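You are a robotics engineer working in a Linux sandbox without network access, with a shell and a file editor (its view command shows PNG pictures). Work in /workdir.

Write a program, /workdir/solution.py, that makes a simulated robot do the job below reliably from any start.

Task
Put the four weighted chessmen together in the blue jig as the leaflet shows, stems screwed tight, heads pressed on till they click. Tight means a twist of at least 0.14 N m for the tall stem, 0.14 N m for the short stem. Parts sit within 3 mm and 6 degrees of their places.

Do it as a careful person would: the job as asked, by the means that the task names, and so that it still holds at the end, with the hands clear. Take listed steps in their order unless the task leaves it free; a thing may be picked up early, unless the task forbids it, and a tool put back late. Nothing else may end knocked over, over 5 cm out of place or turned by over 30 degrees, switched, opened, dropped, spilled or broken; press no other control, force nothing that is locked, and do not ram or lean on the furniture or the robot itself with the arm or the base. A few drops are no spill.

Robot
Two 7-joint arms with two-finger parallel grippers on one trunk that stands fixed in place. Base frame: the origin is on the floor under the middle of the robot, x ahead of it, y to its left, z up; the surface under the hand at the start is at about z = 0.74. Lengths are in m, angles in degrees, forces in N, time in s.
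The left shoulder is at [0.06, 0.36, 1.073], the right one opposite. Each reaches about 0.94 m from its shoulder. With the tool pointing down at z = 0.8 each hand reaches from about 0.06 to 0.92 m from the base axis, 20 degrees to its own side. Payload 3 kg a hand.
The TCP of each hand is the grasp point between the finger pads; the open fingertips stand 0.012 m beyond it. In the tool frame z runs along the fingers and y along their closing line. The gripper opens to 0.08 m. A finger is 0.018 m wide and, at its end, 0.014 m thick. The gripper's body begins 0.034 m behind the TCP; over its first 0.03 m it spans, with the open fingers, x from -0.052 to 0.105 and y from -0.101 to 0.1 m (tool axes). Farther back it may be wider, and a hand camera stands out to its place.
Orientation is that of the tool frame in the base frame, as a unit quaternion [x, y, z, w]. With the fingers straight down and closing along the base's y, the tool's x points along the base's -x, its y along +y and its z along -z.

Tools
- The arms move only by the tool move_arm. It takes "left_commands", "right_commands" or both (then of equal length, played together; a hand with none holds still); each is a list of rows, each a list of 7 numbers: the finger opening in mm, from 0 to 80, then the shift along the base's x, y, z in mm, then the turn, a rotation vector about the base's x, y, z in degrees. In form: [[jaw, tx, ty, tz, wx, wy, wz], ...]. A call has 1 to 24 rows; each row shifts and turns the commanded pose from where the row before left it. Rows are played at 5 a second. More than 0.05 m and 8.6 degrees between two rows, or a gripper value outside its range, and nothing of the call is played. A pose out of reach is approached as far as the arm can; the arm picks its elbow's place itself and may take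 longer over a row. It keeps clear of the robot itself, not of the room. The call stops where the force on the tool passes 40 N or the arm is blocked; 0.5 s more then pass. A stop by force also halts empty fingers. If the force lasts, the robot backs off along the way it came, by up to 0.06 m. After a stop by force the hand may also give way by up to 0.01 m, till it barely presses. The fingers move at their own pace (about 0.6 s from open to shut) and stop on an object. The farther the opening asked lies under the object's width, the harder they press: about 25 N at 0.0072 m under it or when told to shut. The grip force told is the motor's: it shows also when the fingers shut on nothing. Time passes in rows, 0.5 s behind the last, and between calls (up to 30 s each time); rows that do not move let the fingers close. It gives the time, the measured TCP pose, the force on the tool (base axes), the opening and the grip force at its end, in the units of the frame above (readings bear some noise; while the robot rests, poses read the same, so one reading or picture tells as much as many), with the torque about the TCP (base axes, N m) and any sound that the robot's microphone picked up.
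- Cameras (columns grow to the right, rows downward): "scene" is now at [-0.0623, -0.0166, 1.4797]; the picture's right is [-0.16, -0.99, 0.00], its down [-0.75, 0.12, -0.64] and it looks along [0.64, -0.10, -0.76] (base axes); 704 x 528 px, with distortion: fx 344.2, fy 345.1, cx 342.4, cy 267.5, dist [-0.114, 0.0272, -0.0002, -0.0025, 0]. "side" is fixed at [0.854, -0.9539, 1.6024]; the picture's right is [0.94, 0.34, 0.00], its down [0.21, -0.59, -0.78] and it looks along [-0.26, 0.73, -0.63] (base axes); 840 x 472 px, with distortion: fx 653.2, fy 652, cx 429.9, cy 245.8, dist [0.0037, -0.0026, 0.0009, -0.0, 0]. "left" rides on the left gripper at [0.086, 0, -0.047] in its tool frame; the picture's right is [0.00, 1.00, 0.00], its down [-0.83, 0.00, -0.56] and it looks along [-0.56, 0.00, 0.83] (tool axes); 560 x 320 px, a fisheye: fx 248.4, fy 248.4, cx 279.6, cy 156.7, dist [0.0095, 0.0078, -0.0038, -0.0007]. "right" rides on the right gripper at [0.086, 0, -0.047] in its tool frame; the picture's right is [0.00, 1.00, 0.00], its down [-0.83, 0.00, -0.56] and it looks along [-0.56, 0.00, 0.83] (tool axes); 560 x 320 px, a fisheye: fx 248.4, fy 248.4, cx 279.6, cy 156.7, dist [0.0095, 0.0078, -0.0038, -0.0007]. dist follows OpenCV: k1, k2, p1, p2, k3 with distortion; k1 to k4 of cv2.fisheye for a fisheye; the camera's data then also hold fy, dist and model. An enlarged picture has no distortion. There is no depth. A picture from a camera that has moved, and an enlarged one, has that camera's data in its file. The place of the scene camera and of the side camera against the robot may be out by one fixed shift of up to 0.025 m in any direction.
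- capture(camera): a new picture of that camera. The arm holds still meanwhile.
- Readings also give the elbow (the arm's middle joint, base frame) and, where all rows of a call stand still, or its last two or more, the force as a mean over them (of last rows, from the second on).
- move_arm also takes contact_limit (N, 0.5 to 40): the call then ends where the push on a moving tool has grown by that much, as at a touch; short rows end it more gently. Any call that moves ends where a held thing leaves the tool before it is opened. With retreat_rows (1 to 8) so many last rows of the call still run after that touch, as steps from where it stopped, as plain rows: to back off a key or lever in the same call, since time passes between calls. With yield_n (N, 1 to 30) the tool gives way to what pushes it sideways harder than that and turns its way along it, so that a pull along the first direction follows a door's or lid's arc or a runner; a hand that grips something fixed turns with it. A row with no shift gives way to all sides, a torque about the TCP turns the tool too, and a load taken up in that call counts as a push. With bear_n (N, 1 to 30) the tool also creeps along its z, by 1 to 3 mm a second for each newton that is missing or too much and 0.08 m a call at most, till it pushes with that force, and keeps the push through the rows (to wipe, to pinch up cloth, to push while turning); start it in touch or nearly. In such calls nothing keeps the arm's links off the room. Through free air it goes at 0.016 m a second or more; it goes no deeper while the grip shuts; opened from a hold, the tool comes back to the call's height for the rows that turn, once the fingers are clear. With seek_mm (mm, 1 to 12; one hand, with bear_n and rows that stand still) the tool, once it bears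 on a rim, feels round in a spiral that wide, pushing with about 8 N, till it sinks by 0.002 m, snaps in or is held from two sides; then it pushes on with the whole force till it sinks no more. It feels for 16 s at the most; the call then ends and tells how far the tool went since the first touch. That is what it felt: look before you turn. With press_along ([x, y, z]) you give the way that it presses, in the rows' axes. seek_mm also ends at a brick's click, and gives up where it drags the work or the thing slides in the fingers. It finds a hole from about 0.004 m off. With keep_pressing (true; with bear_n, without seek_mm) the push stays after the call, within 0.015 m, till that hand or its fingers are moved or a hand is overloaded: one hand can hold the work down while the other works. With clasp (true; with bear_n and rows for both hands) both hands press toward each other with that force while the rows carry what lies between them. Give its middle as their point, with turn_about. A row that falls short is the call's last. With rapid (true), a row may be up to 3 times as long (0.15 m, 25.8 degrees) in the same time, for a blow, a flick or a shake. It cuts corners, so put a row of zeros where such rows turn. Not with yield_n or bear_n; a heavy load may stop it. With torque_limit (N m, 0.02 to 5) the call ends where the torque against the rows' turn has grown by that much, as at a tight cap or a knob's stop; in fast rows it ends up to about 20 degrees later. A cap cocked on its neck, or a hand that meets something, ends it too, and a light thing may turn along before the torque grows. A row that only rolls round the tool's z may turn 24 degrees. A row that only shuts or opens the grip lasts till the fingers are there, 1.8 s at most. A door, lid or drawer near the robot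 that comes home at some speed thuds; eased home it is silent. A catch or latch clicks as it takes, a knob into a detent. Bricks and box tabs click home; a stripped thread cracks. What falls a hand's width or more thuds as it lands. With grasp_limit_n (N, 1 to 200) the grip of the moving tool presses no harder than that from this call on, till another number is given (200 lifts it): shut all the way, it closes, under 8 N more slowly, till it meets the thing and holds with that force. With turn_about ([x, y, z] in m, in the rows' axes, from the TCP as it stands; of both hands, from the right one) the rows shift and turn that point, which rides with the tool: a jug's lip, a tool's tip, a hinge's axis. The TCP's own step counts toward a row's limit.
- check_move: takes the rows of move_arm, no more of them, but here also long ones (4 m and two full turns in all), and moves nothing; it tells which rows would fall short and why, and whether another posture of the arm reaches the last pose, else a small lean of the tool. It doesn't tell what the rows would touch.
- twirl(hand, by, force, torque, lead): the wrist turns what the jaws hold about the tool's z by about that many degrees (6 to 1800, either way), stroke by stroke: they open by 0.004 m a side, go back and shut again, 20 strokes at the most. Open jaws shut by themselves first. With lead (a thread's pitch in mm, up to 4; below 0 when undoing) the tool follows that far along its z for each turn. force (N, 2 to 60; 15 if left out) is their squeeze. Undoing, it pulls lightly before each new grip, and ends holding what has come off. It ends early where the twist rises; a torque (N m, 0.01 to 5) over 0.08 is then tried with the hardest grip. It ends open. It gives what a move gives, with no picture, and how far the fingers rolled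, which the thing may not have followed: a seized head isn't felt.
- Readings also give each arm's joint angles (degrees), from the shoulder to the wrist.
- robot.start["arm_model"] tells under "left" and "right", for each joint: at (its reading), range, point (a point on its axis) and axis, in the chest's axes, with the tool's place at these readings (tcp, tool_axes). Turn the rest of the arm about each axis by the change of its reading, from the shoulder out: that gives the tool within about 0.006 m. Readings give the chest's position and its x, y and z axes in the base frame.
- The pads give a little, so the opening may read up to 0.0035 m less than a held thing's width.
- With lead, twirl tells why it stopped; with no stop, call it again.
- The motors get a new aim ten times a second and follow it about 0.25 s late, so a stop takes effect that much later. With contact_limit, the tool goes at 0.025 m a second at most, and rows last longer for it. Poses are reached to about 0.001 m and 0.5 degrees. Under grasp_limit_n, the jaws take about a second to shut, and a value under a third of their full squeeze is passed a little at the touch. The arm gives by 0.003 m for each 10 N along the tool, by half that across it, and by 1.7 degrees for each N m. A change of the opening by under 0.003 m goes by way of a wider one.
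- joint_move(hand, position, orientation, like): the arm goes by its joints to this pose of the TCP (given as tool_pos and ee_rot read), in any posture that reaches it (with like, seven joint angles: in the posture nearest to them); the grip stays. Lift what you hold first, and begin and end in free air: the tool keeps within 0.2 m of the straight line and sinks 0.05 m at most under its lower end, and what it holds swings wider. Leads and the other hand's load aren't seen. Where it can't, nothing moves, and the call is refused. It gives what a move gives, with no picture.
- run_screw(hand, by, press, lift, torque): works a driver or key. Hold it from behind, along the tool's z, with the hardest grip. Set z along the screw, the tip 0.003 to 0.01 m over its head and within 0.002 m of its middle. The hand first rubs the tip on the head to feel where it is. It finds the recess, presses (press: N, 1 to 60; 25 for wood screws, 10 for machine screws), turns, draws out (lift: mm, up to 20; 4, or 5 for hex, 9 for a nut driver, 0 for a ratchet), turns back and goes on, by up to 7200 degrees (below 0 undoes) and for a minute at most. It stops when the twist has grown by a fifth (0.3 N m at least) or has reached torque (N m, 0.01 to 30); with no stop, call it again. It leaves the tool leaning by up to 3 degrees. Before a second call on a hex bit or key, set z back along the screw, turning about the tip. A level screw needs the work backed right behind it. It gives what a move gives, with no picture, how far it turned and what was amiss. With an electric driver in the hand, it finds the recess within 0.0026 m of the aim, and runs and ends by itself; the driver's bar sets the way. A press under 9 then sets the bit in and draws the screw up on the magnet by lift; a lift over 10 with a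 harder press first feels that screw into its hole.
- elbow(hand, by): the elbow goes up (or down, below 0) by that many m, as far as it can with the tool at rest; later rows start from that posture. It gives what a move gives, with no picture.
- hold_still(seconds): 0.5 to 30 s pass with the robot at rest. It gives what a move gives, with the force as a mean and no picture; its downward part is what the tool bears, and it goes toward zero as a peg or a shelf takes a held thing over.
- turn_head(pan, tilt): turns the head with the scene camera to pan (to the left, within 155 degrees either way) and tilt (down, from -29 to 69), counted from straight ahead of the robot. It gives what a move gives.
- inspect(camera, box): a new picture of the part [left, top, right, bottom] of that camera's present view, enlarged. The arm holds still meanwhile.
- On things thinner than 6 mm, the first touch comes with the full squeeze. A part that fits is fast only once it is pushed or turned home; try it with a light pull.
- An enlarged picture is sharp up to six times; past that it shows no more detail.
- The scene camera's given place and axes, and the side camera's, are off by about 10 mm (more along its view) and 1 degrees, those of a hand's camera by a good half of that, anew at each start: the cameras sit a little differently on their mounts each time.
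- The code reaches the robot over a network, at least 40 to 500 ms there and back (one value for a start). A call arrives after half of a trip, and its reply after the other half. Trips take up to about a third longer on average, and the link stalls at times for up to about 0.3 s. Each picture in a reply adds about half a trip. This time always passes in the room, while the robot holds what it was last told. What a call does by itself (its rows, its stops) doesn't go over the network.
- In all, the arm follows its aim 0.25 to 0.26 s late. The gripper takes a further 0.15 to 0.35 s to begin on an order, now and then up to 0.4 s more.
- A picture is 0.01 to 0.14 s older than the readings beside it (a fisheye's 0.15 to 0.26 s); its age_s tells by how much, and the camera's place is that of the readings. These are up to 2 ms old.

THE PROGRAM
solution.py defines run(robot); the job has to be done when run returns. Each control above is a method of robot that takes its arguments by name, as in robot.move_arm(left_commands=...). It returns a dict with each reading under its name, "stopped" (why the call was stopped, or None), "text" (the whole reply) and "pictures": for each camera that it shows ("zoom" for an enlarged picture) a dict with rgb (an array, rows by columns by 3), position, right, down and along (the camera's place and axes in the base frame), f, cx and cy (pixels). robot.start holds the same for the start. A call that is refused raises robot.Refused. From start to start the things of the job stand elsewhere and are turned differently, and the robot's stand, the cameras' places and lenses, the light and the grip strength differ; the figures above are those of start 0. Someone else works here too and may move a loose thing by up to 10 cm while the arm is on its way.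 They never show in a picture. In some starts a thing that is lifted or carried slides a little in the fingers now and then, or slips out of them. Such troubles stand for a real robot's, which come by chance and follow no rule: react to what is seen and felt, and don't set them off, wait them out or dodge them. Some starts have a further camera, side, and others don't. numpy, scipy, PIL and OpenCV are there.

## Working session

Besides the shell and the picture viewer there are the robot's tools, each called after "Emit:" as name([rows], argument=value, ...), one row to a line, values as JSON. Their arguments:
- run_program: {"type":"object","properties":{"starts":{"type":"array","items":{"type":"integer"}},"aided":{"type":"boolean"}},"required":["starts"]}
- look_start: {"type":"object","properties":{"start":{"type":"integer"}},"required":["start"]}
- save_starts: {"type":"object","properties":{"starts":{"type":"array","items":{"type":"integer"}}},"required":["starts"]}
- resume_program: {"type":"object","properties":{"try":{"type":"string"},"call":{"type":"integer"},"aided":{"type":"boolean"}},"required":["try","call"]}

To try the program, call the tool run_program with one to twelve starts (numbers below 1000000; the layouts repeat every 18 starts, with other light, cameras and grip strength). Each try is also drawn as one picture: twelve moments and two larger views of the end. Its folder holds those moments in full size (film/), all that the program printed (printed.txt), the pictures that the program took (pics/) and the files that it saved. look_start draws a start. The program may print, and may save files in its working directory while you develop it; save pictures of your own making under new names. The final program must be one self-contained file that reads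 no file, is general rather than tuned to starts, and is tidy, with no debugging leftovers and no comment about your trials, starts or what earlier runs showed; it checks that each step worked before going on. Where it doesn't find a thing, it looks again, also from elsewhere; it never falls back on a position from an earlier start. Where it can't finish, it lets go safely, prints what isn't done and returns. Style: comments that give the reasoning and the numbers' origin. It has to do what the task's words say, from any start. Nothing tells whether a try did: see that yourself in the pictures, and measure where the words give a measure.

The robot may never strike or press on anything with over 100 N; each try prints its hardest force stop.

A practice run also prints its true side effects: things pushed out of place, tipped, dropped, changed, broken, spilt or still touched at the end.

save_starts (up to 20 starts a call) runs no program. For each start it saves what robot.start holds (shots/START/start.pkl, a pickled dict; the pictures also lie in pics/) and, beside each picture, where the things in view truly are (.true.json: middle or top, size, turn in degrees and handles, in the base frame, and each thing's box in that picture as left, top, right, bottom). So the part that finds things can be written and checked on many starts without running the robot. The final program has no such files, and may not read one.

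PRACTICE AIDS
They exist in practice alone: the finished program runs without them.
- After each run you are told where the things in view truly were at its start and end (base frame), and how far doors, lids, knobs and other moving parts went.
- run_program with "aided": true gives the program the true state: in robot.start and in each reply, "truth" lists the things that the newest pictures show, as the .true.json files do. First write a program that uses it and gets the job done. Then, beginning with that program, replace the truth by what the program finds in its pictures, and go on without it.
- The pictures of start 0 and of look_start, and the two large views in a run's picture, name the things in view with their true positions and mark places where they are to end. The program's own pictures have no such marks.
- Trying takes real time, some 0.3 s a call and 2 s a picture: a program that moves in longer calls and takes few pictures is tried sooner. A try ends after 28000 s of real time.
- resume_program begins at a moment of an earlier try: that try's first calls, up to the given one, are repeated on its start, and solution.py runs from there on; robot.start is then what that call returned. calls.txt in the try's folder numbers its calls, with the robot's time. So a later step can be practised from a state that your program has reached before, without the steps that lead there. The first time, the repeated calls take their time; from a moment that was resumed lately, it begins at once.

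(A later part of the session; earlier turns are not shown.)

```bash
cd /workdir; cat dev/src/15_shapes.py dev/src/40_plan.py
```

```text
# ---------------------------------------------------------------------------------------------------------
# The things of the job. Sizes were measured in enlarged pictures of the parts. A shape is a list of convex
# pieces, each given by its corners; z is the part's axis and z = 0 its underside.

def lathe(*rings, sides=24, centre=(0.0, 0.0)):
    """A convex piece turned from (radius, height) pairs."""
    angles = np.arange(sides) * 2 * math.pi / sides
    return np.vstack([np.c_[centre[0] + r * np.cos(angles), centre[1] + r * np.sin(angles), np.full(sides, z)]
                      for r, z in rings])


def block(xs, ys, zs):
    return np.array(list(itertools.product(xs, ys, zs)), float)


def hexagon(flats, *heights):
    return lathe(*[(flats / math.sqrt(3), z) for z in heights], sides=6)


def foot_shape(flats):
    return [hexagon(flats, 0, 14), lathe((3.9, 14), (3.9, 34), sides=12)]


def stem_shape(rim, waist, collar):
    return [lathe((rim, 0), (rim, 5), (rim - 1.5, 6.2)), lathe((rim - 1.5, 6), (rim - 1.5, 11.3), waist[0]),
            lathe(*waist), lathe(waist[1], (7.5, 31)), lathe((7.5, 31), (7.5, collar - 7)),
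            lathe((7.5, collar - 7), (11, collar - 3), (11, collar)),
            lathe((3.35, collar), (3.35, collar + 8), sides=12)]


def ring_of(count, radius, start=0.0):
    return [about_z(start + i * 360 / count)[:2, 0] * radius for i in range(count)]


NECK = [lathe((10, 0), (10, 3), (8.5, 4.2)), lathe((8.5, 4), (8.5, 13.5))]
MITRE = [(8.5, 10), (10.2, 16), (10, 22), (7, 29), (3.5, 32)]
MERLON_TOPS = [np.array([about_z(45 + 90 * i + angle) @ [radius, 0, 28] for radius, half in ((13, 31.5), (9.5, -26.5))
                         for angle in np.linspace(-half, half, 5)]) for i in range(4)]


def edge_loops(loops, spacing=0.7):
    """Points along closed chains of edges; each row holds a point and its edge's direction."""
    rows = []
    for corners in loops:
        for a, b in zip(corners, np.roll(corners, -1, 0)):
            count = max(1, round(length(b - a) / spacing))
            rows += [np.r_[a + (b - a) * (i + 0.5) / count, b - a] for i in range(count)]
    return np.array(rows)


def slit_edge(height):
    """Where a plane through that height on the axis, rising by 0.9 toward -x, cuts the bishop's mitre."""
    angles, z = np.radians(np.linspace(93, 267, 30)), height
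    for _ in range(8):
        radius = np.interp(z, *np.transpose(MITRE)[::-1])
        z = height - 0.9 * radius * np.cos(angles)
    return np.c_[radius * np.cos(angles), radius * np.sin(angles), z]


def skin_of(pieces, spacing=3.0):
    """Points all over the surface, for measuring clearances."""
    points = []
    for piece in pieces:
        for a, b, c in piece[ConvexHull(piece).simplices]:
            count = math.ceil(max(length(a - b), length(b - c), length(a - c)) / spacing)
            u, v = np.argwhere(np.tri(count + 1)[::-1]).T[:, :, None] / count
            points.append(a + u * (b - a) + v * (c - a))
    return thin_out(np.vstack(points), spacing)


def thin_out(points, spacing):
    return points[np.unique(np.rint(points / spacing), axis=0, return_index=True)[1]]


class Kind:
    """A sort of part. `grip` holds the height of the TCP and that of the band which the pads touch, `middle` is
    the height of its centre of mass, and after a turn by `period` its outline is the same (0: after any turn).
    `shown` are the pieces whose outline is looked for, and `marks` the edges that tell how a head is turned."""

    def __init__(self, name, pieces, grip, grip_width, middle, period=0, shown=None, marks=()):
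        self.name, self.pieces, self.period, self.marks = name, pieces, period, edge_loops(marks)
        self.role = name.split()[-1]
        (self.grip_at, self.band), self.grip_width, self.middle = grip, grip_width, middle
        self.shown = shown or pieces
        self.corners = np.vstack(pieces)
        self.height = self.corners[:, 2].max()
        self.radius = np.hypot(*self.corners[:, :2].T).max()
        self.skin = skin_of(pieces)
        self.box = np.array([[self.corners.min(0), self.corners.max(0)]])

    def upright_axes(self):
        step = {'rack': 3, 'foot': 12}.get(self.role, 45)
        return [about_z(yaw) for yaw in range(0, max(1, self.period), step)]

    def fallen_axes(self):
        """The ways it can lie: at each tilt where its middle is lower than at the tilts next to it."""
        spin = about_z(30 if self.role == 'foot' else 90)
        poses = [turn([0, tilt, 0]) @ spin for tilt in range(182)]
        level = np.array([-((self.corners - UP * self.middle) @ axes[2]).min() for axes in poses])
        rests = [i for i in range(45, 181) if level[i] <= level[max(0, i - 8):i + 9].min()]
        return [about_z(yaw) @ poses[i] for i in rests for yaw in range(0, 360 if i < 178 else 1, 12)]


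def weight_kind(name, width):
    # Polished steel mirrors the table in its side, so only the top face shows a dependable outline.
    return Kind(name, [lathe((width / 2, 0), (width / 2, 10))], (14, 6.5), width, 5,
                shown=[lathe((width / 2, 10), sides=36)])


LARGE_FOOT = Kind('large foot', foot_shape(46), (19.2, 10.8), 46, 8, 60)
SMALL_FOOT = Kind('small foot', foot_shape(40), (19.2, 10.8), 40, 8, 60)
LARGE_WEIGHT = weight_kind('large weight', 28)
SMALL_WEIGHT = weight_kind('small weight', 23)
TALL_STEM = Kind('tall stem', stem_shape(19, [(12.5, 17.5), (9, 25)], 73), (55, 53), 15, 30)
SHORT_STEM = Kind('short stem', stem_shape(16.5, [(10.4, 16.5), (8.4, 24)], 53), (38.5, 37), 15, 22)
KING = Kind('king head', NECK + [lathe((8.5, 13.5), (13, 26), (13, 28), (7, 31)),
                                 block((-2.25, 2.25), (-2.25, 2.25), (31, 46)),
                                 block((-7, 7), (-2.25, 2.25), (37, 42))], (25, 27), 26, 19, 180,
            marks=[block(xs, (-2.25, 2.25), [z])[[0, 1, 3, 2]]
                   for xs, z in (((-7, -2.25), 42), ((-2.25, 2.25), 46), ((2.25, 7), 42))])
QUEEN = Kind('queen head', NECK + [lathe((8.5, 13.5), (14, 28), (14, 30)), lathe((6, 30), (4, 32), (0.1, 33))]
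             + [lathe((1.7, 30), (1.7, 32), (0.8, 33), sides=6, centre=c) for c in ring_of(8, 11.7)],
             (26, 28), 28, 19, 45, marks=[lathe((1.6, 32), sides=12, centre=c) for c in ring_of(8, 11.7)])
BISHOP = Kind('bishop head', [NECK[0], lathe((8.5, 4), (8.5, 10)), lathe(*MITRE)], (20, 18), 20.4, 16,
              marks=[np.vstack([slit_edge(18.05), slit_edge(16.35)[::-1]])])
ROOK = Kind('rook head', [lathe((10, 0), (10, 6)), lathe((10, 6), (13, 10), (13, 22))]
            + [np.vstack([top, top - 6 * UP]) for top in MERLON_TOPS], (19, 16), 26, 14, 90, marks=MERLON_TOPS)
RACK_PLATE = block((-115, 115), (-22, 22), (0, 8))
RACK = Kind('grey rack', [RACK_PLATE] + [lathe((3.2, 8), (3.2, 16), centre=(x, 0)) for x in (-90, -30, 30, 90)],
            (0, 0), 0, 4, 180, shown=[RACK_PLATE])

# The jig's x runs along its row of pockets from the rook to the king, its y from the back to the labels.
JIG = Kind('blue jig', [block((-152, 152), (-36, 46), (0, 13))], (0, 0), 0, 6, 360)
JIG_TABS = skin_of([block((side * 152, side * 172), (-12, 12), (0, 11)) for side in (-1, 1)])
POCKET_FLOOR, POCKET_PLAY = 8.0, 1.2

# The leaflet's chessmen: the pocket's place along the jig, the colour, and the parts from the bottom up.
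CHESSMEN = {
    'rook': (-114, 'black', (SMALL_FOOT, SMALL_WEIGHT, SHORT_STEM, ROOK)),
    'bishop': (-38, 'white', (SMALL_FOOT, SMALL_WEIGHT, SHORT_STEM, BISHOP)),
    'queen': (38, 'black', (LARGE_FOOT, LARGE_WEIGHT, TALL_STEM, QUEEN)),
    'king': (114, 'white', (LARGE_FOOT, LARGE_WEIGHT, TALL_STEM, KING)),
}


class Thing:
    """A part, the rack or the jig, where it is believed to be; `score` is how much of its outline was seen."""

    def __init__(self, kind, tone, at, axes, score=0.0):
        self.kind, self.tone, self.score = kind, tone, score
        self.at, self.axes = np.array(at, float), np.array(axes, float)

    def __str__(self):
        return f'{self.tone} {self.kind.name}'

    def moved(self, at=None, axes=None):
        return Thing(self.kind, self.tone, self.at if at is None else at, self.axes if axes is None else axes)

    def place(self, points):
        return np.asarray(points, float) @ self.axes.T + self.at

    def local(self, points):
        return (points - self.at) @ self.axes

    def in_frame(self, origin, axes):
        return self.moved((self.at - origin) @ axes, axes.T @ self.axes)

    def from_frame(self, origin, axes):
        return self.moved(origin + axes @ self.at, axes @ self.axes)

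    @property
    def centre(self):
        return self.at + self.axes[:, 2] * self.kind.middle

    @property
    def tilt(self):
        return math.degrees(math.acos(np.clip(self.axes[2, 2], -1, 1)))

    @property
    def yaw(self):
        return bearing(self.axes[:, 0])

    @property
    def skin(self):
        return self.place(self.kind.skin)

    def overlaps(self, other):
        mine, others = (t.place(UP * np.linspace(4, t.kind.height - 4, 8)[:, None]) for t in (self, other))
        return np.linalg.norm(mine[:, None] - others, axis=2).min() < 0.4 * (self.kind.grip_width + other.kind.grip_width)


# ---------------------------------------------------------------------------------------------------------
# Planning: which hand takes a part, how, and where it puts it.

class Grip:
    """A way to take a part: the tool's pose, the part as it will lie in the tool, and the fingers' openings."""

    def __init__(self, hand, part, yaw, lean):
        kind, axes, skin = part.kind, tool_axes(yaw, lean), part.skin
        tcp = part.place(UP * kind.band) - axes[:, 2] * (kind.grip_at - kind.band)
        # The pads reach 11.5 beyond the TCP and 9 to each side; they stay 2.5 over what the part rests on.
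        tips = tcp[2] + 11.5 * axes[2, 2] - 9 * abs(axes[2, 0])
        rise = max(0.0, skin[:, 2].min() + 2.5 - tips)
        tcp[2] += rise
        x, y, z = ((skin - tcp) @ axes).T
        self.width = 2 * abs(y[(abs(x) < 9) & (z > -8) & (z < 11.5)]).max(initial=0)
        self.opening = min(80.0, 2 * abs(y[skin[:, 2] > tips + rise - 1]).max() + 15)
        self.hand, self.pose, self.held = hand, np.r_[tcp, yaw, lean], part.in_frame(tcp, axes)
        self.cost = math.inf


def is_upright(part):
    """Up to about 25 degrees a part either falls back on its underside or leans on something."""
    return part.tilt < 25


def grips(room, hand, part, lean):
    """The grips at that lean that the hand can take, the cheapest first."""
    if 25 <= part.tilt < 160:
        yaws = bearing(part.axes[:, 2]) + np.array([0, 180])
    else:
        yaws = part.yaw + np.arange(0, 360, 60 if part.kind.role == 'foot' else 15)
    found = [Grip(hand, part, yaw, lean) for yaw in yaws]
    for grip in found:
        if grip.width > 10:
            grip.cost = room.pose_cost(hand, grip.pose, grip.opening) + 40 * hand.parked
    return sorted((grip for grip in found if grip.cost < math.inf), key=lambda grip: grip.cost)


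def best_placing(room, grip, target, at_home):
    """The cost and the tool's pose for putting the gripped part at the target. On the table the part may be
    turned as suits the arm; at home in the jig only as far as it looks the same."""
    hand, held = grip.hand, grip.held
    lean = lean_of(held.axes[:, 2])
    if is_upright(target):
        yaw = target.yaw - bearing(tool_axes(0, lean) @ held.axes[:, 0])
        ways = [(yaw + spin, lean) for spin in range(0, 360, at_home and held.kind.period or 15)]
    else:
        yaw = bearing(target.axes[:, 2])
        ways = [(yaw, wrap(lean - target.tilt)), (yaw + 180, wrap(lean + target.tilt))]
    best = math.inf, None
    for yaw, lean in ways:
        pose = hand.unwound(np.r_[target.centre - tool_axes(yaw, lean) @ held.centre, yaw, lean])
        cost = 0.4 * abs(pose[3] - hand.unwound(grip.pose)[3])
        if at_home and held.kind.role == 'stem':
            # The first clockwise turn of the screw is made with this same grip.
            cost += 3 * max(0, hand.middle_yaw(pose[:3]) + 10 - pose[3])
        if cost < best[0] and abs(lean) < 80:
            if not at_home:
                # Where the hand would touch the table first, the part may be let go up to 6 above it.
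                drop = max(0.0, room.lift_needed(hand, pose, grip.opening, 14) + 0.01)
                pose[2] += drop
                cost += 40 * drop if drop < 6 else math.inf
            if cost < best[0]:
                best = min(best, (cost + room.pose_cost(hand, pose, grip.opening), pose), key=lambda way: way[0])
    return best


class Planner:
    """Plans one move of a part at a time: home to the jig if it can, else to a better place on the table."""

    def __init__(self, table, hands):
        self.table, self.hands = table, hands

    def next_move(self, part, home):
        """The part to move now, its grip and its target. That may be another part which is in the way."""
        room = Room(self.table, without=[part])
        in_the_way = [other for other in self.table.loose
                      if other is not part and np.hypot(*(other.skin - home.at)[:, :2].T).min() < home.kind.radius + 3]
        if in_the_way:
            return self.out_of_the_way(in_the_way[0], home.at)
        able = self.able_hands(room, home)
        if not able:
            return self.out_of_the_way(self.blocker(part, home.at, lambda room: self.able_hands(room, home)), home.at)
        if part.tilt < 6:
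            moves = [(grip.cost + best_placing(room, grip, home, True)[0], grip)
                     for hand in able for grip in grips(room, hand, part, 0)[:8]]
            cost, grip = min(moves, key=lambda move: move[0], default=(math.inf, None))
            if cost < 700:
                return part, grip, home
        move = self.to_table(room, part, able, home.at)
        if move:
            return move
        return self.out_of_the_way(self.blocker(part, part.at, lambda room: self.to_table(room, part, able, home.at)),
                                   part.at)

    def able_hands(self, room, home):
        """The hands that can put the part home straight from above, with ease if there are such."""
        costs = [best_placing(room, Grip(hand, home, home.yaw, 0), home, True)[0] for hand in self.hands]
        return [hand for hand, cost in zip(self.hands, costs) if cost < min(costs) + 250]

    def blocker(self, part, place, possible):
        """The loose part near that place without which the move would be possible, else the nearest one."""
        others = sorted((other for other in self.table.loose if other is not part and length(other.at - place) < 220),
                        key=lambda other: length(other.at - place) - other.kind.height)
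        if not others:
            raise Trouble(f'no hand can bring the {part} to its place')
        return next((other for other in others[:4] if possible(Room(self.table, without=[part, other]))), others[0])

    def out_of_the_way(self, part, place):
        move = self.to_table(Room(self.table, without=[part]), part, self.hands, part.at, clear_of=place)
        if not move:
            raise Trouble(f'the {part} is in the way and cannot be taken')
        return move

    def free_spots(self, room, part, next_hands, toward, clear_of):
        """Bare places on the table that one of the next hands reaches with ease, the handiest first."""
        bare = cv2.dilate(self.table.built_over, disc(160)) == 0
        spots = (GRID + UP * self.table.level)[::12, ::12][bare[::12, ::12]]
        reach = np.array([np.hypot(*(spots - hand.shoulder)[:, :2].T) for hand in next_hands])
        gap = room.tree.query(spots[:, :2])[0] - part.kind.radius
        # Parts lie from 340 ahead and within 520 to either side, so the table's edges are farther out.
        good = ((reach > 500) & (reach < 720)).any(0) & (gap > 30) & (spots[:, 0] > 400) & (abs(spots[:, 1]) < 480)
        if clear_of is not None:
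            good &= np.linalg.norm(spots - clear_of, axis=1) > 160
        cost = (np.linalg.norm(spots - part.at, axis=1) + np.linalg.norm(spots - toward, axis=1)
                - 4 * np.minimum(gap, 100))
        chosen = []
        for spot in spots[good][np.argsort(cost[good])]:
            if len(chosen) < 6 and all(length(spot - other) > 70 for other in chosen):
                chosen.append(spot)
        return chosen

    def to_table(self, room, part, next_hands, toward, clear_of=None, taken_by=None):
        """A move to a free spot, where the part stands upright. A fallen part that can't be stood up at once is
        laid there with its top toward the arm, which suits the next move."""
        kind = part.kind
        spots = self.free_spots(room, part, next_hands, toward, clear_of)
        leans = (0,) if taken_by else (0, 8, -8, 16, -16, 22, -22, 26, -26, 32, -32, 40, -40, 46, -46)

        @functools.cache
        def by_lean(lean):
            return [taken_by] if taken_by else [grip for hand in self.hands for grip in grips(room, hand, part, lean)[:3]]

        for standing in (True, False)[:2 - is_upright(part)]:
            best = math.inf, None
            for lean in leans:
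                for grip in by_lean(lean) if 6 * abs(lean) < best[0] else ():
                    for rank, spot in enumerate(spots):
                        axes = np.eye(3) if standing else about_z(bearing(grip.hand.shoulder - spot)) @ kind.fallen_axes()[0]
                        target = part.moved(spot - UP * (kind.corners @ axes[2]).min(), axes)
                        cost = grip.cost + 40 * rank
                        if cost < best[0]:
                            cost += best_placing(room, grip, target, False)[0]
                        if cost < best[0]:
                            best = cost, (part, grip, target)
            if best[1]:
                return best[1]
        return None
```

```bash
cd /workdir; cat dev/src/20_vision.py dev/src/25_find.py dev/src/27_table.py
```

```text
# ---------------------------------------------------------------------------------------------------------
# Seeing: outlines of the known shapes are laid on the edges in the pictures.

class View:
    """A picture with its camera. `mount` corrects the camera's given place and axes, in the camera's own axes."""

    def __init__(self, picture, camera, mount):
        self.lens, self.camera, self.layers = picture, camera, {}
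        self.size = np.array(picture['rgb'].shape[1::-1])
        u, _, vt = np.linalg.svd([picture['right'], picture['down'], picture['along']])
        self.given = np.array(picture['position']) * 1000, (u @ vt).T
        self.correct(mount)

    def correct(self, mount):
        self.eye = self.given[0] + self.given[1] @ mount[:3]
        self.axes = self.given[1] @ turn(mount[3:])

    def project(self, points):
        lens = self.lens
        seen = (points - self.eye) @ self.axes
        xy = seen[..., :2] / np.maximum(seen[..., 2:], 1e-3)
        r2 = (xy ** 2).sum(-1, keepdims=True)
        if lens.get('model') == 'fisheye':
            r = np.sqrt(r2) + 1e-9
            angle = np.arctan(r)
            xy = xy * angle * np.polyval([*lens['dist'][::-1], 1], angle ** 2) / r
        elif lens.get('model'):
            k1, k2, p1, p2, k3 = lens['dist']
            xy = (xy * np.polyval([k3, k2, k1, 1], r2) + 2 * xy * (xy @ [p2, p1])[..., None] + r2 * [p2, p1])
        return xy * [lens['f'], lens.get('fy', lens['f'])] + [lens['cx'], lens['cy']]

    def sharpness(self, point):
        """Pixels for each mm at that point."""
        return self.lens['f'] / length(point - self.eye)

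    def shows(self, point, margin=0.0):
        return not np.isnan(self.sample('steel', point + np.array([[margin, 0, 0], [-margin, 0, 0],
                                                                   [0, margin, 0], [0, -margin, 0]]))).any()

    def layer(self, name):
        """Each tone has a measure that rises from a thing of that tone to the wood or the jig around it."""
        if name not in self.layers:
            rgb = cv2.GaussianBlur(self.lens['rgb'].astype(np.float32), (0, 0), 0.6)
            red, _, blue = cv2.split(rgb)
            high, low = rgb.max(2), rgb.min(2)
            self.layers = {'black': high, 'white': high - 1.35 * low, 'steel': high - low, 'blue': red - blue,
                           'pocket': 3 * blue, 'warmth': (red - blue) / (red + blue + 20)}
            if self.lens.get('model') == 'fisheye':
                # The fingers fill the bottom of a hand's picture, and the lens leaves its corners black.
                rows, columns = np.indices(high.shape)
                off_axis = np.hypot(columns - self.lens['cx'], rows - self.lens['cy']) / self.lens['f']
                for layer in self.layers.values():
                    layer[(rows > self.lens['cy'] + 0.27 * self.lens['f']) | (off_axis > 1.0)] = np.nan
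        return self.layers[name]

    def wood(self):
        """The table's warmth and brightness in this picture; it is the warmest large thing in any of them."""
        warmth, light = self.layer('warmth')[::3, ::3], self.layer('black')[::3, ::3]
        table = warmth > 0.35
        return (np.median(warmth[table]), np.median(light[table])) if table.mean() > 0.03 else (0.6, 190.0)

    def lookup(self, name, pixels):
        flat = np.clip(pixels, -9, 9999).astype(np.float32).reshape(-1, pixels.shape[-2], 2)
        values = cv2.remap(self.layer(name), flat, None, cv2.INTER_LINEAR, borderValue=np.nan)
        return values.reshape(pixels.shape[:-1])

    def sample(self, name, points):
        return self.lookup(name, self.project(points))

    def contrast(self, tone, inside, outside, greys):
        """The rise from pixels inside a thing of that tone to pixels outside it. With `greys`, the thing may be
        seen against the rack or another part, where any step in brightness counts."""
        rise = self.lookup(tone, outside) - self.lookup(tone, inside)
        if greys:
            light = self.lookup('black', outside)
            grey = self.lookup('steel', outside) < 0.4 * light + 10
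            rise = np.maximum(rise, 2 * grey * abs(light - self.lookup('black', inside)))
        return rise


# The hand cameras' place and line of sight in the tool frame, from the robot's description.
CAMERA_PLACE, CAMERA_ALONG = np.array([86.0, 0, -47]), np.array([-0.56, 0, 0.83])


class Cameras:
    def __init__(self, robot):
        self.robot = robot
        self.mounts = {camera: np.zeros(6) for camera in ('scene', 'left', 'right')}

    def capture(self, camera):
        return self.view(self.robot.capture(camera=camera), camera, camera)

    def enlarge(self, whole, points):
        """An enlarged picture of the part of the present view that holds these points."""
        pixels = whole.project(points)
        low = np.clip(pixels.min(0), 0, whole.size - 40)
        high = np.clip(pixels.max(0), low + 40, whole.size)
        return self.view(self.robot.inspect(camera=whole.camera, box=[*map(float, low), *map(float, high)]),
                         'zoom', whole.camera)

    def view(self, reply, name, camera):
        dev_picture(reply, name, camera)  # DEV
        return View(reply['pictures'][name], camera, self.mounts[camera])


def outline(pieces, eye, spacing):
    """Points on the outline of a union of convex pieces as seen from `eye`, and the outward normals there."""
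    middle = np.vstack(pieces).mean(0)
    distance = length(middle - eye)
    axes = about_z(bearing(middle - eye)) @ turn([0, math.degrees(math.acos((middle - eye)[2] / distance)), 0])

    def flatten(points):
        seen = (points - eye) @ axes
        return seen[:, :2] / seen[:, 2:] * distance

    hulls, points, tangents = [], [], []
    for piece in pieces:
        flat = flatten(piece).astype(np.float32)
        loop = cv2.convexHull(flat, returnPoints=False)[:, 0]
        hulls.append(flat[loop])
        loop = np.append(loop, loop[0])
        run = np.append(0, np.hypot(*(flat[loop[1:]] - flat[loop[:-1]]).T).cumsum())
        marks = np.arange(spacing / 2, run[-1], spacing)
        side = np.searchsorted(run, marks) - 1
        edge = piece[loop[side + 1]] - piece[loop[side]]
        points.append(piece[loop[side]] + edge * ((marks - run[side]) / (run[side + 1] - run[side]))[:, None])
        tangents.append(edge)
    points = np.vstack(points)
    normals = unit(np.cross(np.vstack(tangents), points - eye))
    if len(pieces) > 1:
        # A point is on the union's outline if half a mm farther out no piece covers the view.
        low = np.vstack(hulls).min(0) - 2
        cover = np.zeros(((np.vstack(hulls).max(0) - low + 2) * 5).astype(int)[::-1], np.uint8)
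        for hull in hulls:
            cv2.fillConvexPoly(cover, np.rint((hull - low) * 5).astype(np.int32), 1)
        column, row = np.rint((flatten(points + 0.5 * normals) - low) * 5).astype(int).T
        free = cover[row, column] == 0
        points, normals = points[free], normals[free]
    return points, normals


def outline_of(thing, view, spacing=None):
    spacing = spacing or max(0.8, 2.0 / view.sharpness(thing.at), thing.kind.radius / 40)
    return outline([thing.place(piece) for piece in thing.kind.shown], view.eye, spacing)


def find_edges(view, tone, points, normals, reach, greys=False):
    """For each outline point, how far out (mm) the contrast is strongest, and a weight from 0 to 1 for that.

    Points outside the picture get the weight NaN."""
    pixel = 1 / view.sharpness(points.mean(0))
    step = max(pixel / 2, reach / 24)
    span = max(1, round(max(pixel, 0.25) / step))
    count = math.ceil(max(reach, 1.5 * pixel) / step)
    offsets = np.arange(-count - span, count + span + 1) * step
    start = view.project(points)
    pixels = start[:, None] + (view.project(points + normals) - start)[:, None] * offsets[:, None]
    rise = view.contrast(tone, pixels[:, :-2 * span], pixels[:, 2 * span:], greys)
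    unseen = np.isnan(rise).any(1)
    rise[unseen] = 0
    best = (rise * (1 - 0.4 * np.linspace(-1, 1, rise.shape[1]) ** 2))[:, 1:-1].argmax(1) + 1
    before, peak, after = (rise[np.arange(len(best)), best + k] for k in (-1, 0, 1))
    fraction = np.clip((after - before) / (2 * np.maximum(2 * peak - before - after, 1e-3)), -1, 1)
    weight = np.clip((peak - 8) / 25, 0, 1)
    return offsets[best + span] + fraction * step, np.where(unseen, np.nan, weight)


def solve_robustly(rows, misses, weights, noise, prior_rows, prior_misses):
    """Least squares in which edges that belong to something else lose their say."""
    change = np.zeros(rows.shape[1])
    for widen in (3.0, 2.0, 1.3, 1.0, 1.0):
        say = weights / (1 + ((rows @ change - misses) / (noise * widen)) ** 2) ** 2 / noise ** 2
        normal = (rows * say[:, None]).T
        change = np.linalg.solve(normal @ rows + prior_rows.T @ prior_rows,
                                 normal @ misses + prior_rows.T @ prior_misses)
    return change


def motion_rows(points, normals, pivot):
    """How far each outline point moves along its normal for a shift (mm) and a turn (degrees) about `pivot`."""
    return np.c_[normals, np.radians(np.cross(points - pivot, normals))]


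def fit(thing, views, slack, reaches=(3.0, 1.5, 1.0), frame=np.eye(3), greys=False):
    """The thing moved so that its outline lies on the pictures' edges, with its score.

    `slack` is how far it may be expected to shift (mm) and turn (degrees) along the axes of `frame`."""
    views = [view for view in views if view.shows(thing.centre)]
    fitted, total = thing.moved(), np.zeros(6)
    if not views:
        return fitted
    prior = np.kron(np.eye(2), frame.T) / np.array(slack)[:, None]
    for reach in reaches:
        found = []
        for view in views:
            points, normals = outline_of(fitted, view)
            misses, weights = find_edges(view, thing.tone, points, normals, reach, greys)
            noise = math.hypot(0.12, 0.4 / view.sharpness(thing.at), reach / 6)
            found.append(np.c_[motion_rows(points, normals, fitted.centre), misses, weights, 0 * misses + noise])
        found = np.vstack(found)
        found = found[~np.isnan(found[:, 7])]
        if len(found) < 10:
            return thing.moved()
        rows, (misses, weights, noise) = found[:, :6], found[:, 6:].T
        # Neighbouring points share their errors, so they count for a quarter each.
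        change = solve_robustly(rows, misses, weights / 4, noise, prior, -prior @ total)
        total += change
        centre, fitted.axes = fitted.centre + change[:3], turn(change[3:]) @ fitted.axes
        fitted.at = centre - fitted.axes[:, 2] * thing.kind.middle
        fitted.score = float(np.mean(weights * np.exp(-((rows @ change - misses) / (noise + 0.3)) ** 2)))
    return fitted


def read_turn(head, view):
    """The upright head turned so that its marks lie on the picture's edges, or None where they don't show."""
    yaws = np.arange(head.kind.period or 360)
    marks = head.kind.marks.reshape(-1, 2, 3) @ np.array([about_z(-yaw) for yaw in yaws])[:, None]
    points = marks[:, :, 0] + head.at
    normals = unit(np.cross(marks[:, :, 1], points - view.eye))
    facing = (unit(marks[:, :, 0] * [1, 1, 0] + 3 * UP) * unit(view.eye - points)).sum(-1) > 0.15
    scores = np.zeros(len(yaws))
    # The head's own place is known to a few tenths, so the marks are also tried shifted by that much.
    for shift in block((-0.3, 0, 0.3), np.linspace(-0.9, 0.9, 7), [0]) @ view.axes.T:
        inside, outside = (np.array([view.sample(layer, points + shift + side * normals)
                                     for layer in ('black', 'pocket')]) for side in (-0.4, 0.4))
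        step = (outside - inside) / (outside + inside + 10)
        # The slit is darker than the mitre in all colours, and hidden on its far side.
        step = step.min(0) * facing if head.kind is BISHOP else abs(step).max(0)
        scores = np.maximum(scores, np.nan_to_num(np.clip(6 * step, 0, 1)).mean(1))
    best = gaussian_filter1d(scores, 2, mode='wrap').argmax()
    DEV['marks'] = scores[best]  # DEV
    return head.moved(axes=about_z(yaws[best])) if scores[best] > 0.33 else None


def pocket_rims(jig, eye):
    points, normals = [], []
    for along, _, kinds in CHESSMEN.values():
        corners = jig.place(hexagon(kinds[0].grip_width + POCKET_PLAY, JIG.height) + [along, 0, 0])
        for a, b in zip(corners, np.roll(corners, -1, 0)):
            points.append(a + (b - a) * np.linspace(0.15, 0.85, 6)[:, None])
            normals.append(unit(np.cross(b - a, eye - points[-1])))
    return np.vstack(points), np.vstack(normals)


def calibrate(jig, views, mounts):
    """Finds the jig, the table's height and each camera's true mount from the jig's edges in all these views.

    A wrong mount moves the jig differently in views with different wrist turns, which tells the two apart.
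    The unknowns are six for the jig, six for each camera, and three for the noise in each view's axes."""
    cameras = sorted({view.camera for view in views})
    views = [view for view in views if any(view.shows(jig.place([x, 0, 0])) for x in (-114, 0, 114))]
    doubt = np.r_[50, 50, 1.5, 0.01, 0.01, 10, np.tile([12, 12, 12, 1, 1, 1], len(cameras)), [0.04] * 3 * len(views)]
    total = np.r_[np.zeros(6), np.concatenate([mounts[camera] for camera in cameras]), np.zeros(3 * len(views))]
    columns = [np.r_[6 + 6 * cameras.index(view.camera) + np.arange(6), 6 + 6 * len(cameras) + 3 * i + np.arange(3)]
               for i, view in enumerate(views)]
    for reach in (40, 25, 12, 6, 3, 1.5, 1, 1):
        found = []
        for view, own in zip(views, columns):
            view.correct(total[own[:6]] + np.r_[0, 0, 0, total[own[6:]]])
            points, normals = outline_of(jig, view)
            edges = [('blue', points, normals)]
            if reach <= 3:
                # Shadow and reflection blur the lower edges, so the fine rounds take the top face alone.
                top = jig.local(points)[:, 2] > JIG.height - 0.1
                edges = [('blue', points[top], normals[top]), ('pocket', *pocket_rims(jig, view.eye))]
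            for layer, points, normals in edges:
                misses, weights = find_edges(view, layer, points, normals, reach)
                rows = np.zeros((len(points), len(total)))
                rows[:, :6] = motion_rows(points, normals, jig.at)
                camera_rows = -motion_rows(points, normals, view.eye) @ np.kron(np.eye(2), view.axes)
                rows[:, own] = np.c_[camera_rows, camera_rows[:, 3:]]
                noise = math.hypot(0.07, 0.3 / view.sharpness(jig.at), reach / 10)
                found.append(np.c_[rows, misses, weights, 0 * misses + noise][~np.isnan(weights)])
        found = np.vstack(found)
        rows, (misses, weights, noise) = found[:, :-3], found[:, -3:].T
        change = solve_robustly(rows, misses, weights / 4, noise, np.diag(1 / doubt), -total / doubt)
        total += change
        jig = jig.moved(jig.at + change[:3], about_z(change[5]) @ jig.axes)
        jig.score = float(np.mean(weights * (abs(rows @ change - misses) < 2.5 * noise)))
    for i, camera in enumerate(cameras):
        mounts[camera] = total[6 + 6 * i:12 + 6 * i]
    return jig


# The table in cells of 2 mm, and those of them that a leaning hand can reach.
CELL = 2.0
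GRID = np.stack(np.meshgrid(np.arange(240, 1100, CELL), np.arange(-720, 720, CELL), [0.0], indexing='ij'), -1)[:, :, 0]
REACHED = ((np.hypot(GRID[..., 0] - 60, abs(GRID[..., 1]) - 360) < 960) & (GRID[..., 0] > 270)
           & (abs(GRID[..., 1]) < 690)).astype(np.uint8)


def disc(width):
    return cv2.getStructuringElement(cv2.MORPH_ELLIPSE, (int(width / CELL) | 1,) * 2)


def spot_jig(view, table):
    """The jig's rough place: the largest blue patch of its shape on the table, or None."""
    blue = (view.sample('warmth', GRID + UP * (table + JIG.height)) < -0.25).astype(np.uint8)
    patches = cv2.findContours(cv2.morphologyEx(blue, cv2.MORPH_CLOSE, disc(14)), cv2.RETR_EXTERNAL,
                               cv2.CHAIN_APPROX_SIMPLE)[0]
    for patch in sorted(patches, key=cv2.contourArea, reverse=True)[:1]:
        middle, (a, b), angle = cv2.minAreaRect(GRID[patch[:, 0, 1], patch[:, 0, 0], :2].astype(np.float32))
        if 270 < max(a, b) < 390 and 60 < min(a, b) < 125:
            # The labels face the robot, which puts the king on its left.
            return Thing(JIG, 'blue', [*middle, table], about_z((angle if a > b else angle + 90) % 180))
    return None


def not_bare(views, jig, height):
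    """The grid's cells at that height where the views agree that they see neither wood nor jig."""
    seen, bare = np.zeros(GRID.shape[:2]), np.zeros(GRID.shape[:2])
    by_jig = (abs(jig.local(GRID)[..., :2]) < [210, 90]).all(-1)
    for view in views:
        pixels = view.project(GRID + UP * (jig.at[2] + height))
        warmth, light = view.lookup('warmth', pixels), view.lookup('black', pixels)
        seen += ~np.isnan(warmth)
        # Black parts mirror the wood's colour, but far darker.
        bare += (warmth > 0.6 * view.wood[0]) & (light > 0.5 * view.wood[1]) | (warmth < -0.25) & by_jig
    return cv2.morphologyEx(((seen > 0) & (bare <= 0.2 * seen)).astype(np.uint8), cv2.MORPH_OPEN, disc(6))


def best_views(views, point, count=5):
    """The sharpest views of a point, each from a different place."""
    chosen = []
    for view in sorted(views, key=lambda v: (not v.shows(point, 40), -v.sharpness(point))):
        if len(chosen) < count and view.shows(point, 12) and all(length(view.eye - v.eye) > 5 for v in chosen):
            chosen.append(view)
    return chosen


def colours_inside(thing, views):
    """Warmth and brightness, as shares of the wood's, of points just inside the thing's outline."""
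    colours = [np.zeros((0, 2))]
    for view in views:
        points, normals = outline_of(thing, view, 3.0)
        colours.append(np.c_[view.sample('warmth', points - 3 * normals),
                             view.sample('black', points - 3 * normals)] / view.wood)
    colours = np.vstack(colours)
    return colours[~np.isnan(colours).any(1)].T


def tone_fits(thing, views):
    """Black parts show 0.14 to 0.35 of the wood's brightness and white ones over 0.75; only black ones, which
    mirror the table, come near its warmth."""
    warmth, light = colours_inside(thing, views)
    if len(light) == 0:
        return False
    if thing.tone == 'black':
        return np.median(light) < 0.5
    return -0.4 < np.median(warmth) < 0.65 and (thing.tone == 'steel' or np.median(light) > 0.5)


def has_gone(thing, view):
    """Whether the view shows bare wood where the thing should be. What hides it doesn't look like wood."""
    if not view.shows(thing.centre, 30):
        return False
    warmth, light = colours_inside(thing, [view])
    return len(light) > 5 and np.mean((warmth > 0.75) & (light > 0.6)) > 0.85


def best_place(kind, tones, axes, floor, spots, views, greys=False):
    """For each tone, the thing at the spot where its outline meets the most contrast."""
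    centre = np.r_[spots.mean(0), floor - ((kind.corners - UP * kind.middle) @ axes[2]).min()]
    thing = Thing(kind, None, centre - axes[:, 2] * kind.middle, axes)
    shifts = np.c_[spots - centre[:2], np.zeros(len(spots))]
    contrast = np.zeros((len(tones), len(spots)))
    for view in views:
        points, normals = outline_of(thing, view, max(3.0, kind.radius / 10))
        moved = (view.project(centre + shifts) - view.project(centre))[:, None]
        inside, outside = (view.project(points + side * normals) + moved for side in (-1.5, 1.5))
        for i, tone in enumerate(tones):
            rise = np.nan_to_num(view.contrast(tone, inside, outside, greys))
            contrast[i] += np.clip(rise / 60, 0, 1).mean(1) / len(views)
    return [Thing(kind, tone, thing.at + shifts[row.argmax()], axes, row.max()) for tone, row in zip(tones, contrast)]


def patches(cells):
    """The places of the cells in each connected patch; long patches come in pieces of 70 mm at most."""
    count, labels = cv2.connectedComponents(cells)
    for label in range(1, count):
        spots = GRID[labels == label][:, :2]
        size = np.ptp(spots, axis=0) + 1
        piece = (spots - spots.min(0)) // (size / np.ceil(size / 70))
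        for index in np.unique(piece, axis=0):
            yield spots[(piece == index).all(1)]


def search(table, cells, views, fallen=False):
    """The well-fitting places for the table's missing parts among these cells of the grid, the best first."""
    wanted, found = table.missing(), []
    for near in patches(cells) if wanted else ():
        floors = table.floor_at(near)
        heights, counts = np.unique(floors, return_counts=True)
        heights = heights[counts > 0.1 * len(near)]
        seeing = best_views(views, np.r_[near.mean(0), heights[0] + 15])
        guesses = []
        for kind in dict.fromkeys(kind for kind, _ in wanted) if seeing else ():
            tones = sorted({tone for k, tone in wanted if k is kind})
            tried = [guess for floor in heights for axes in (kind.fallen_axes() if fallen else kind.upright_axes())
                     for guess in best_place(kind, tones, axes, floor, near[floors == floor], seeing[:4],
                                             greys=table.among_greys(near.mean(0)))]
            for tone in tones:
                guesses += sorted((g for g in tried if g.tone == tone), key=lambda g: -g.score)[:1 + fallen]
        guesses = [g for g in sorted(guesses, key=lambda g: -g.score) if g.score > 0.3 and tone_fits(g, seeing)]
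        for guess in guesses[:3]:
            spin = 20 if guess.kind.period or fallen else 0.1
            tip = 8 if fallen else 0.3
            found.append(table.grounded(fit(guess, seeing, [3, 3, 1.5 if fallen else 0.7, tip, tip, spin],
                                            greys=table.among_greys(guess.centre))))
    return sorted(found, key=lambda thing: -thing.score)


class Table:
    """What is known of the table: the jig, the rack, the loose and the seated parts, and the furniture."""

    def __init__(self, jig):
        self.jig, self.rack, self.loose, self.unknown = jig, None, [], []
        self.seated = {name: [] for name in CHESSMEN}
        self.built_over = np.zeros(GRID.shape[:2], np.uint8)
        self.furniture = np.zeros((0, 3))

    @property
    def level(self):
        return self.jig.at[2]

    def tone(self, name, stage):
        return 'steel' if CHESSMEN[name][2][stage].role == 'weight' else CHESSMEN[name][1]

    def home(self, name, stage):
        """A part as it sits in the finished chessman. The stem's hollow covers the weight and meets the foot."""
        along, _, kinds = CHESSMEN[name]
        height = POCKET_FLOOR + (0, 14, 14, 14 + kinds[2].height - 9)[stage]
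        return Thing(kinds[stage], self.tone(name, stage), self.jig.place([along, 0, height]), self.jig.axes)

    def unseated(self):
        return [(kinds[stage], self.tone(name, stage)) for name, (_, _, kinds) in CHESSMEN.items()
                for stage in range(len(self.seated[name]), 4)]

    def missing(self):
        wanted = self.unseated()
        for thing in self.loose:
            if (thing.kind, thing.tone) in wanted:
                wanted.remove((thing.kind, thing.tone))
        return wanted

    def floor_at(self, spots):
        """The height that a part would rest on at each of these places."""
        spots = np.c_[np.atleast_2d(spots)[:, :2], np.zeros(len(np.atleast_2d(spots)))]
        height = np.zeros(len(spots))
        if self.rack:
            height[(abs(self.rack.local(spots)[:, :2]) < RACK_PLATE.max(0)[:2]).all(1)] = RACK_PLATE[:, 2].max()
        local = self.jig.local(spots)[:, :2]
        height[((local > JIG.corners.min(0)[:2]) & (local < JIG.corners.max(0)[:2])).all(1)] = JIG.height
        for name, (along, _, kinds) in CHESSMEN.items():
            inside = np.hypot(local[:, 0] - along, local[:, 1]) < kinds[0].grip_width / 2
            height[inside] = POCKET_FLOOR + (14 if self.seated[name] else 0)
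        return self.level + height

    def grounded(self, part):
        """Pictures tell a part's distance poorly; what it rests on tells it well, unless it is perched higher."""
        gap = part.skin[:, 2].min() - self.floor_at(part.centre)[0]
        return Thing(part.kind, part.tone, part.at - UP * gap * (gap < 3), part.axes, part.score)

    def among_greys(self, spot):
        """Whether a part at that place is seen against the rack or a seated part, not against wood or jig alone."""
        near = [self.rack] * bool(self.rack) + [stack[0] for stack in self.seated.values() if stack]
        return any(np.linalg.norm(thing.skin[:, :2] - spot[:2], axis=1).min() < 20 for thing in near)

    def map_furniture(self, views, overview):
        """Whatever is far wider than a part is furniture: the leaflet, the spools and the table's edges."""
        taken = cv2.morphologyEx(not_bare(views, self.jig, 0), cv2.MORPH_CLOSE, disc(8))
        wide = cv2.morphologyEx(taken, cv2.MORPH_OPEN, disc(76))
        wide = cv2.morphologyEx(taken & cv2.dilate(wide, disc(40)), cv2.MORPH_OPEN, disc(32))
        behind = np.maximum.accumulate(wide * (GRID[..., 0] > self.jig.at[0] + 100), axis=0)
        self.built_over = wide | behind
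        # The leaflet leans back by 25 to 30 degrees and is 290 high; the spools rise straight to 75.
        height = np.minimum(np.cumsum(behind, axis=0) * CELL / math.tan(math.radians(22)) + 5, 290) * behind
        on_table = GRID + UP * self.level
        paper = ((overview.sample('warmth', on_table) < 0.35 * overview.wood[0])
                 & (overview.sample('black', on_table) > 0.8 * overview.wood[1])).astype(np.uint8)
        paper = cv2.dilate(cv2.morphologyEx(paper, cv2.MORPH_OPEN, disc(12)), disc(50))
        height = cv2.dilate(np.maximum(height, 75 * behind * (1 - paper)), np.ones((1, 13)))
        lower = cv2.erode(height, np.ones((5, 5)))
        self.furniture = np.vstack([on_table[::2, ::2][((height >= z) & (lower < z + 6))[::2, ::2]] + UP * z
                                    for z in range(2, 285, 6)])

    def find_rack(self, views, taken):
        # Of what stands free on the table, only the rack is this long.
        bar = cv2.morphologyEx(taken, cv2.MORPH_OPEN, disc(24))
        count, labels, stats, _ = cv2.connectedComponentsWithStats(bar)
        found = []
        for label in range(1, count):
            spots = GRID[labels == label][::3, :2]
            seeing = best_views(views, np.r_[spots.mean(0), self.level])
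            if stats[label, 2:4].max() * CELL > 150 and seeing:
                guess = max((best_place(RACK, ['steel'], axes, self.level, spots, seeing)[0]
                             for axes in RACK.upright_axes()), key=lambda thing: thing.score)
                found.append(fit(guess, seeing, [5, 5, 0.1, 0.01, 0.01, 5]))
        self.rack = max((rack for rack in found if rack.score > 0.35), key=lambda rack: rack.score, default=self.rack)

    def take_stock(self, views, least=0.5):
        """Looks for the missing parts in these views, and notes the patches that no known part explains."""
        taken = (not_bare(views, self.jig, 9) | not_bare(views, self.jig, 20)) & ~cv2.dilate(self.built_over, disc(14))
        taken = cv2.morphologyEx(taken, cv2.MORPH_CLOSE, disc(12)) & REACHED
        self.find_rack(views, taken)

        def unexplained():
            skin = np.vstack([thing.skin for thing in self.parts()] + [np.zeros((1, 3))])
            cells = taken.copy()
            cells[taken > 0] = cKDTree(skin[:, :2]).query(GRID[taken > 0][:, :2])[0] > 5
            return cv2.morphologyEx(cells, cv2.MORPH_OPEN, disc(6))

        def accept(found, least):
            for thing in sorted(found, key=lambda thing: -thing.score):
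                if (thing.score > least and (thing.kind, thing.tone) in self.missing()
                        and not any(thing.overlaps(other) for other in self.parts())):
                    self.loose.append(thing)

        # True parts score 0.6 to 0.85, wrong shapes laid on them less than 0.5.
        upright = search(self, unexplained(), views)
        accept(upright, 0.58)
        fallen = search(self, unexplained(), views, fallen=True)
        accept(upright + fallen, least)
        left_over = cv2.morphologyEx(unexplained(), cv2.MORPH_OPEN, disc(16))
        self.unknown = sorted(patches(left_over), key=len, reverse=True) if self.missing() else []
        return upright, fallen  # DEV

    def parts(self):
        return self.loose + [thing for stack in self.seated.values() for thing in stack]

    def obstacles(self, without=()):
        # A patch that isn't explained may be a part as high as a tall stem.
        unknown = [np.c_[patch, np.full(len(patch), self.level + TALL_STEM.height)] for patch in self.unknown]
        things = [thing.skin for thing in (self.jig, self.rack, *self.parts()) if thing and thing not in without]
        return np.vstack(things + unknown + [self.jig.place(JIG_TABS), self.furniture])
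```

```bash
cd /workdir/data/014; for s in 2 4 8 16; do echo == $s; cat $s/printed.txt | head -20; grep -n "TROUBLE\|twist" $s/log.txt | grep -v "  \. " | cut -c1-200 | head -20; done
```

```text
== 2
Trying again: the black tall stem does not come tight.
Trying again: no black tall stem is to be seen.
Trying again: no black tall stem is to be seen.
Trying again: no black tall stem is to be seen.
Trying again: no black tall stem is to be seen.
Giving up: no black tall stem is to be seen.
Not done: the black rook head is not in its place; the white bishop head is not in its place; the black tall stem is not in its place; the black queen head is not in its place; the white tall stem is not in its place; the white king head is not in its place.
478: 908.8 twist 0.29 -0.01
530:1070.1 twist 0.3 -0.02
589:1252.8 twist 0.02 -0.01
616:1315.9 twist -0.03 0.0
642:1358.5 twist 0.0 0.0
644:1360.0 TROUBLE ('queen', 2) the black tall stem does not come tight
718:1607.8 TROUBLE ('queen', 2) no black tall stem is to be seen
787:1856.7 TROUBLE ('queen', 2) no black tall stem is to be seen
858:2099.7 TROUBLE ('queen', 2) no black tall stem is to be seen
923:2344.9 TROUBLE ('queen', 2) no black tall stem is to be seen
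992:2587.0 TROUBLE ('queen', 2) no black tall stem is to be seen
== 4
Trying again: the black tall stem does not come tight.
Trying again: no black tall stem is to be seen.
Trying again: no black tall stem is to be seen.
Trying again: no black tall stem is to be seen.
Trying again: no black tall stem is to be seen.
Giving up: no black tall stem is to be seen.
Not done: the black rook head is not in its place; the white bishop head is not in its place; the black tall stem is not in its place; the black queen head is not in its place; the white tall stem is not in its place; the white king head is not in its place.
460: 764.8 twist 0.28 -0.01
520: 922.9 twist 0.18 0.0
600:1128.2 twist -0.01 0.01
634:1225.7 twist -0.05 0.03
668:1270.0 twist 0.04 -0.02
670:1271.3 TROUBLE ('queen', 2) the black tall stem does not come tight
747:1482.1 TROUBLE ('queen', 2) no black tall stem is to be seen
810:1672.8 TROUBLE ('queen', 2) no black tall stem is to be seen
873:1862.5 TROUBLE ('queen', 2) no black tall stem is to be seen
941:2068.1 TROUBLE ('queen', 2) no black tall stem is to be seen
1004:2252.8 TROUBLE ('queen', 2) no black tall stem is to be seen
== 8
Trying again: the white short stem does not come tight.
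Trying again: no white short stem is to be seen.
Trying again: no white short stem is to be seen.
Trying again: no white short stem is to be seen.
Trying again: no white short stem is to be seen.
Giving up: no white short stem is to be seen.
Not done: the black rook head is not in its place; the white short stem is not in its place; the white bishop head is not in its place; the black tall stem is not in its place; the black queen head is not in its place; the white tall stem is not in its place; the white king head is not in its place.
401: 775.8 twist 0.18 0.0
454: 943.7 twist -0.03 0.0
485:1081.5 twist 0.01 0.01
512:1213.7 twist -0.01 0.01
514:1215.2 TROUBLE ('bishop', 2) the white short stem does not come tight
605:1497.0 TROUBLE ('bishop', 2) no white short stem is to be seen
698:1796.9 TROUBLE ('bishop', 2) no white short stem is to be seen
785:2090.3 TROUBLE ('bishop', 2) no white short stem is to be seen
866:2367.0 TROUBLE ('bishop', 2) no white short stem is to be seen
955:2656.5 TROUBLE ('bishop', 2) no white short stem is to be seen
== 16
Trying again: the fingers did not find the steel large weight.
Trying again: the white short stem does not come tight.
Trying again: the black tall stem does not come tight.
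Trying again: no black tall stem is to be seen.
Trying again: no black tall stem is to be seen.
Trying again: no black tall stem is to be seen.
Trying again: no black tall stem is to be seen.
Giving up: no black tall stem is to be seen.
Not done: the black rook head is not in its place; the white bishop head is not in its place; the black tall stem is not in its place; the black queen head is not in its place; the white tall stem is not in its place; the white king head is not in its place.
318: 526.8 TROUBLE ('queen', 1) the fingers did not find the steel large weight
480: 882.8 twist 0.28 -0.01
546:1058.2 twist 0.11 0.01
571:1104.0 twist 0.07 -0.0
599:1153.5 twist 0.09 0.02
601:1154.8 TROUBLE ('bishop', 2) the white short stem does not come tight
645:1258.8 twist 0.21 -0.01
744:1542.3 twist 0.02 -0.0
772:1582.3 twist -0.02 0.02
798:1621.5 twist -0.01 -0.01
800:1622.9 TROUBLE ('queen', 2) the black tall stem does not come tight
874:1831.5 TROUBLE ('queen', 2) no black tall stem is to be seen
937:2043.1 TROUBLE ('queen', 2) no black tall stem is to be seen
1000:2253.8 TROUBLE ('queen', 2) no black tall stem is to be seen
1067:2475.8 TROUBLE ('queen', 2) no black tall stem is to be seen
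1130:2689.2 TROUBLE ('queen', 2) no black tall stem is to be seen
```

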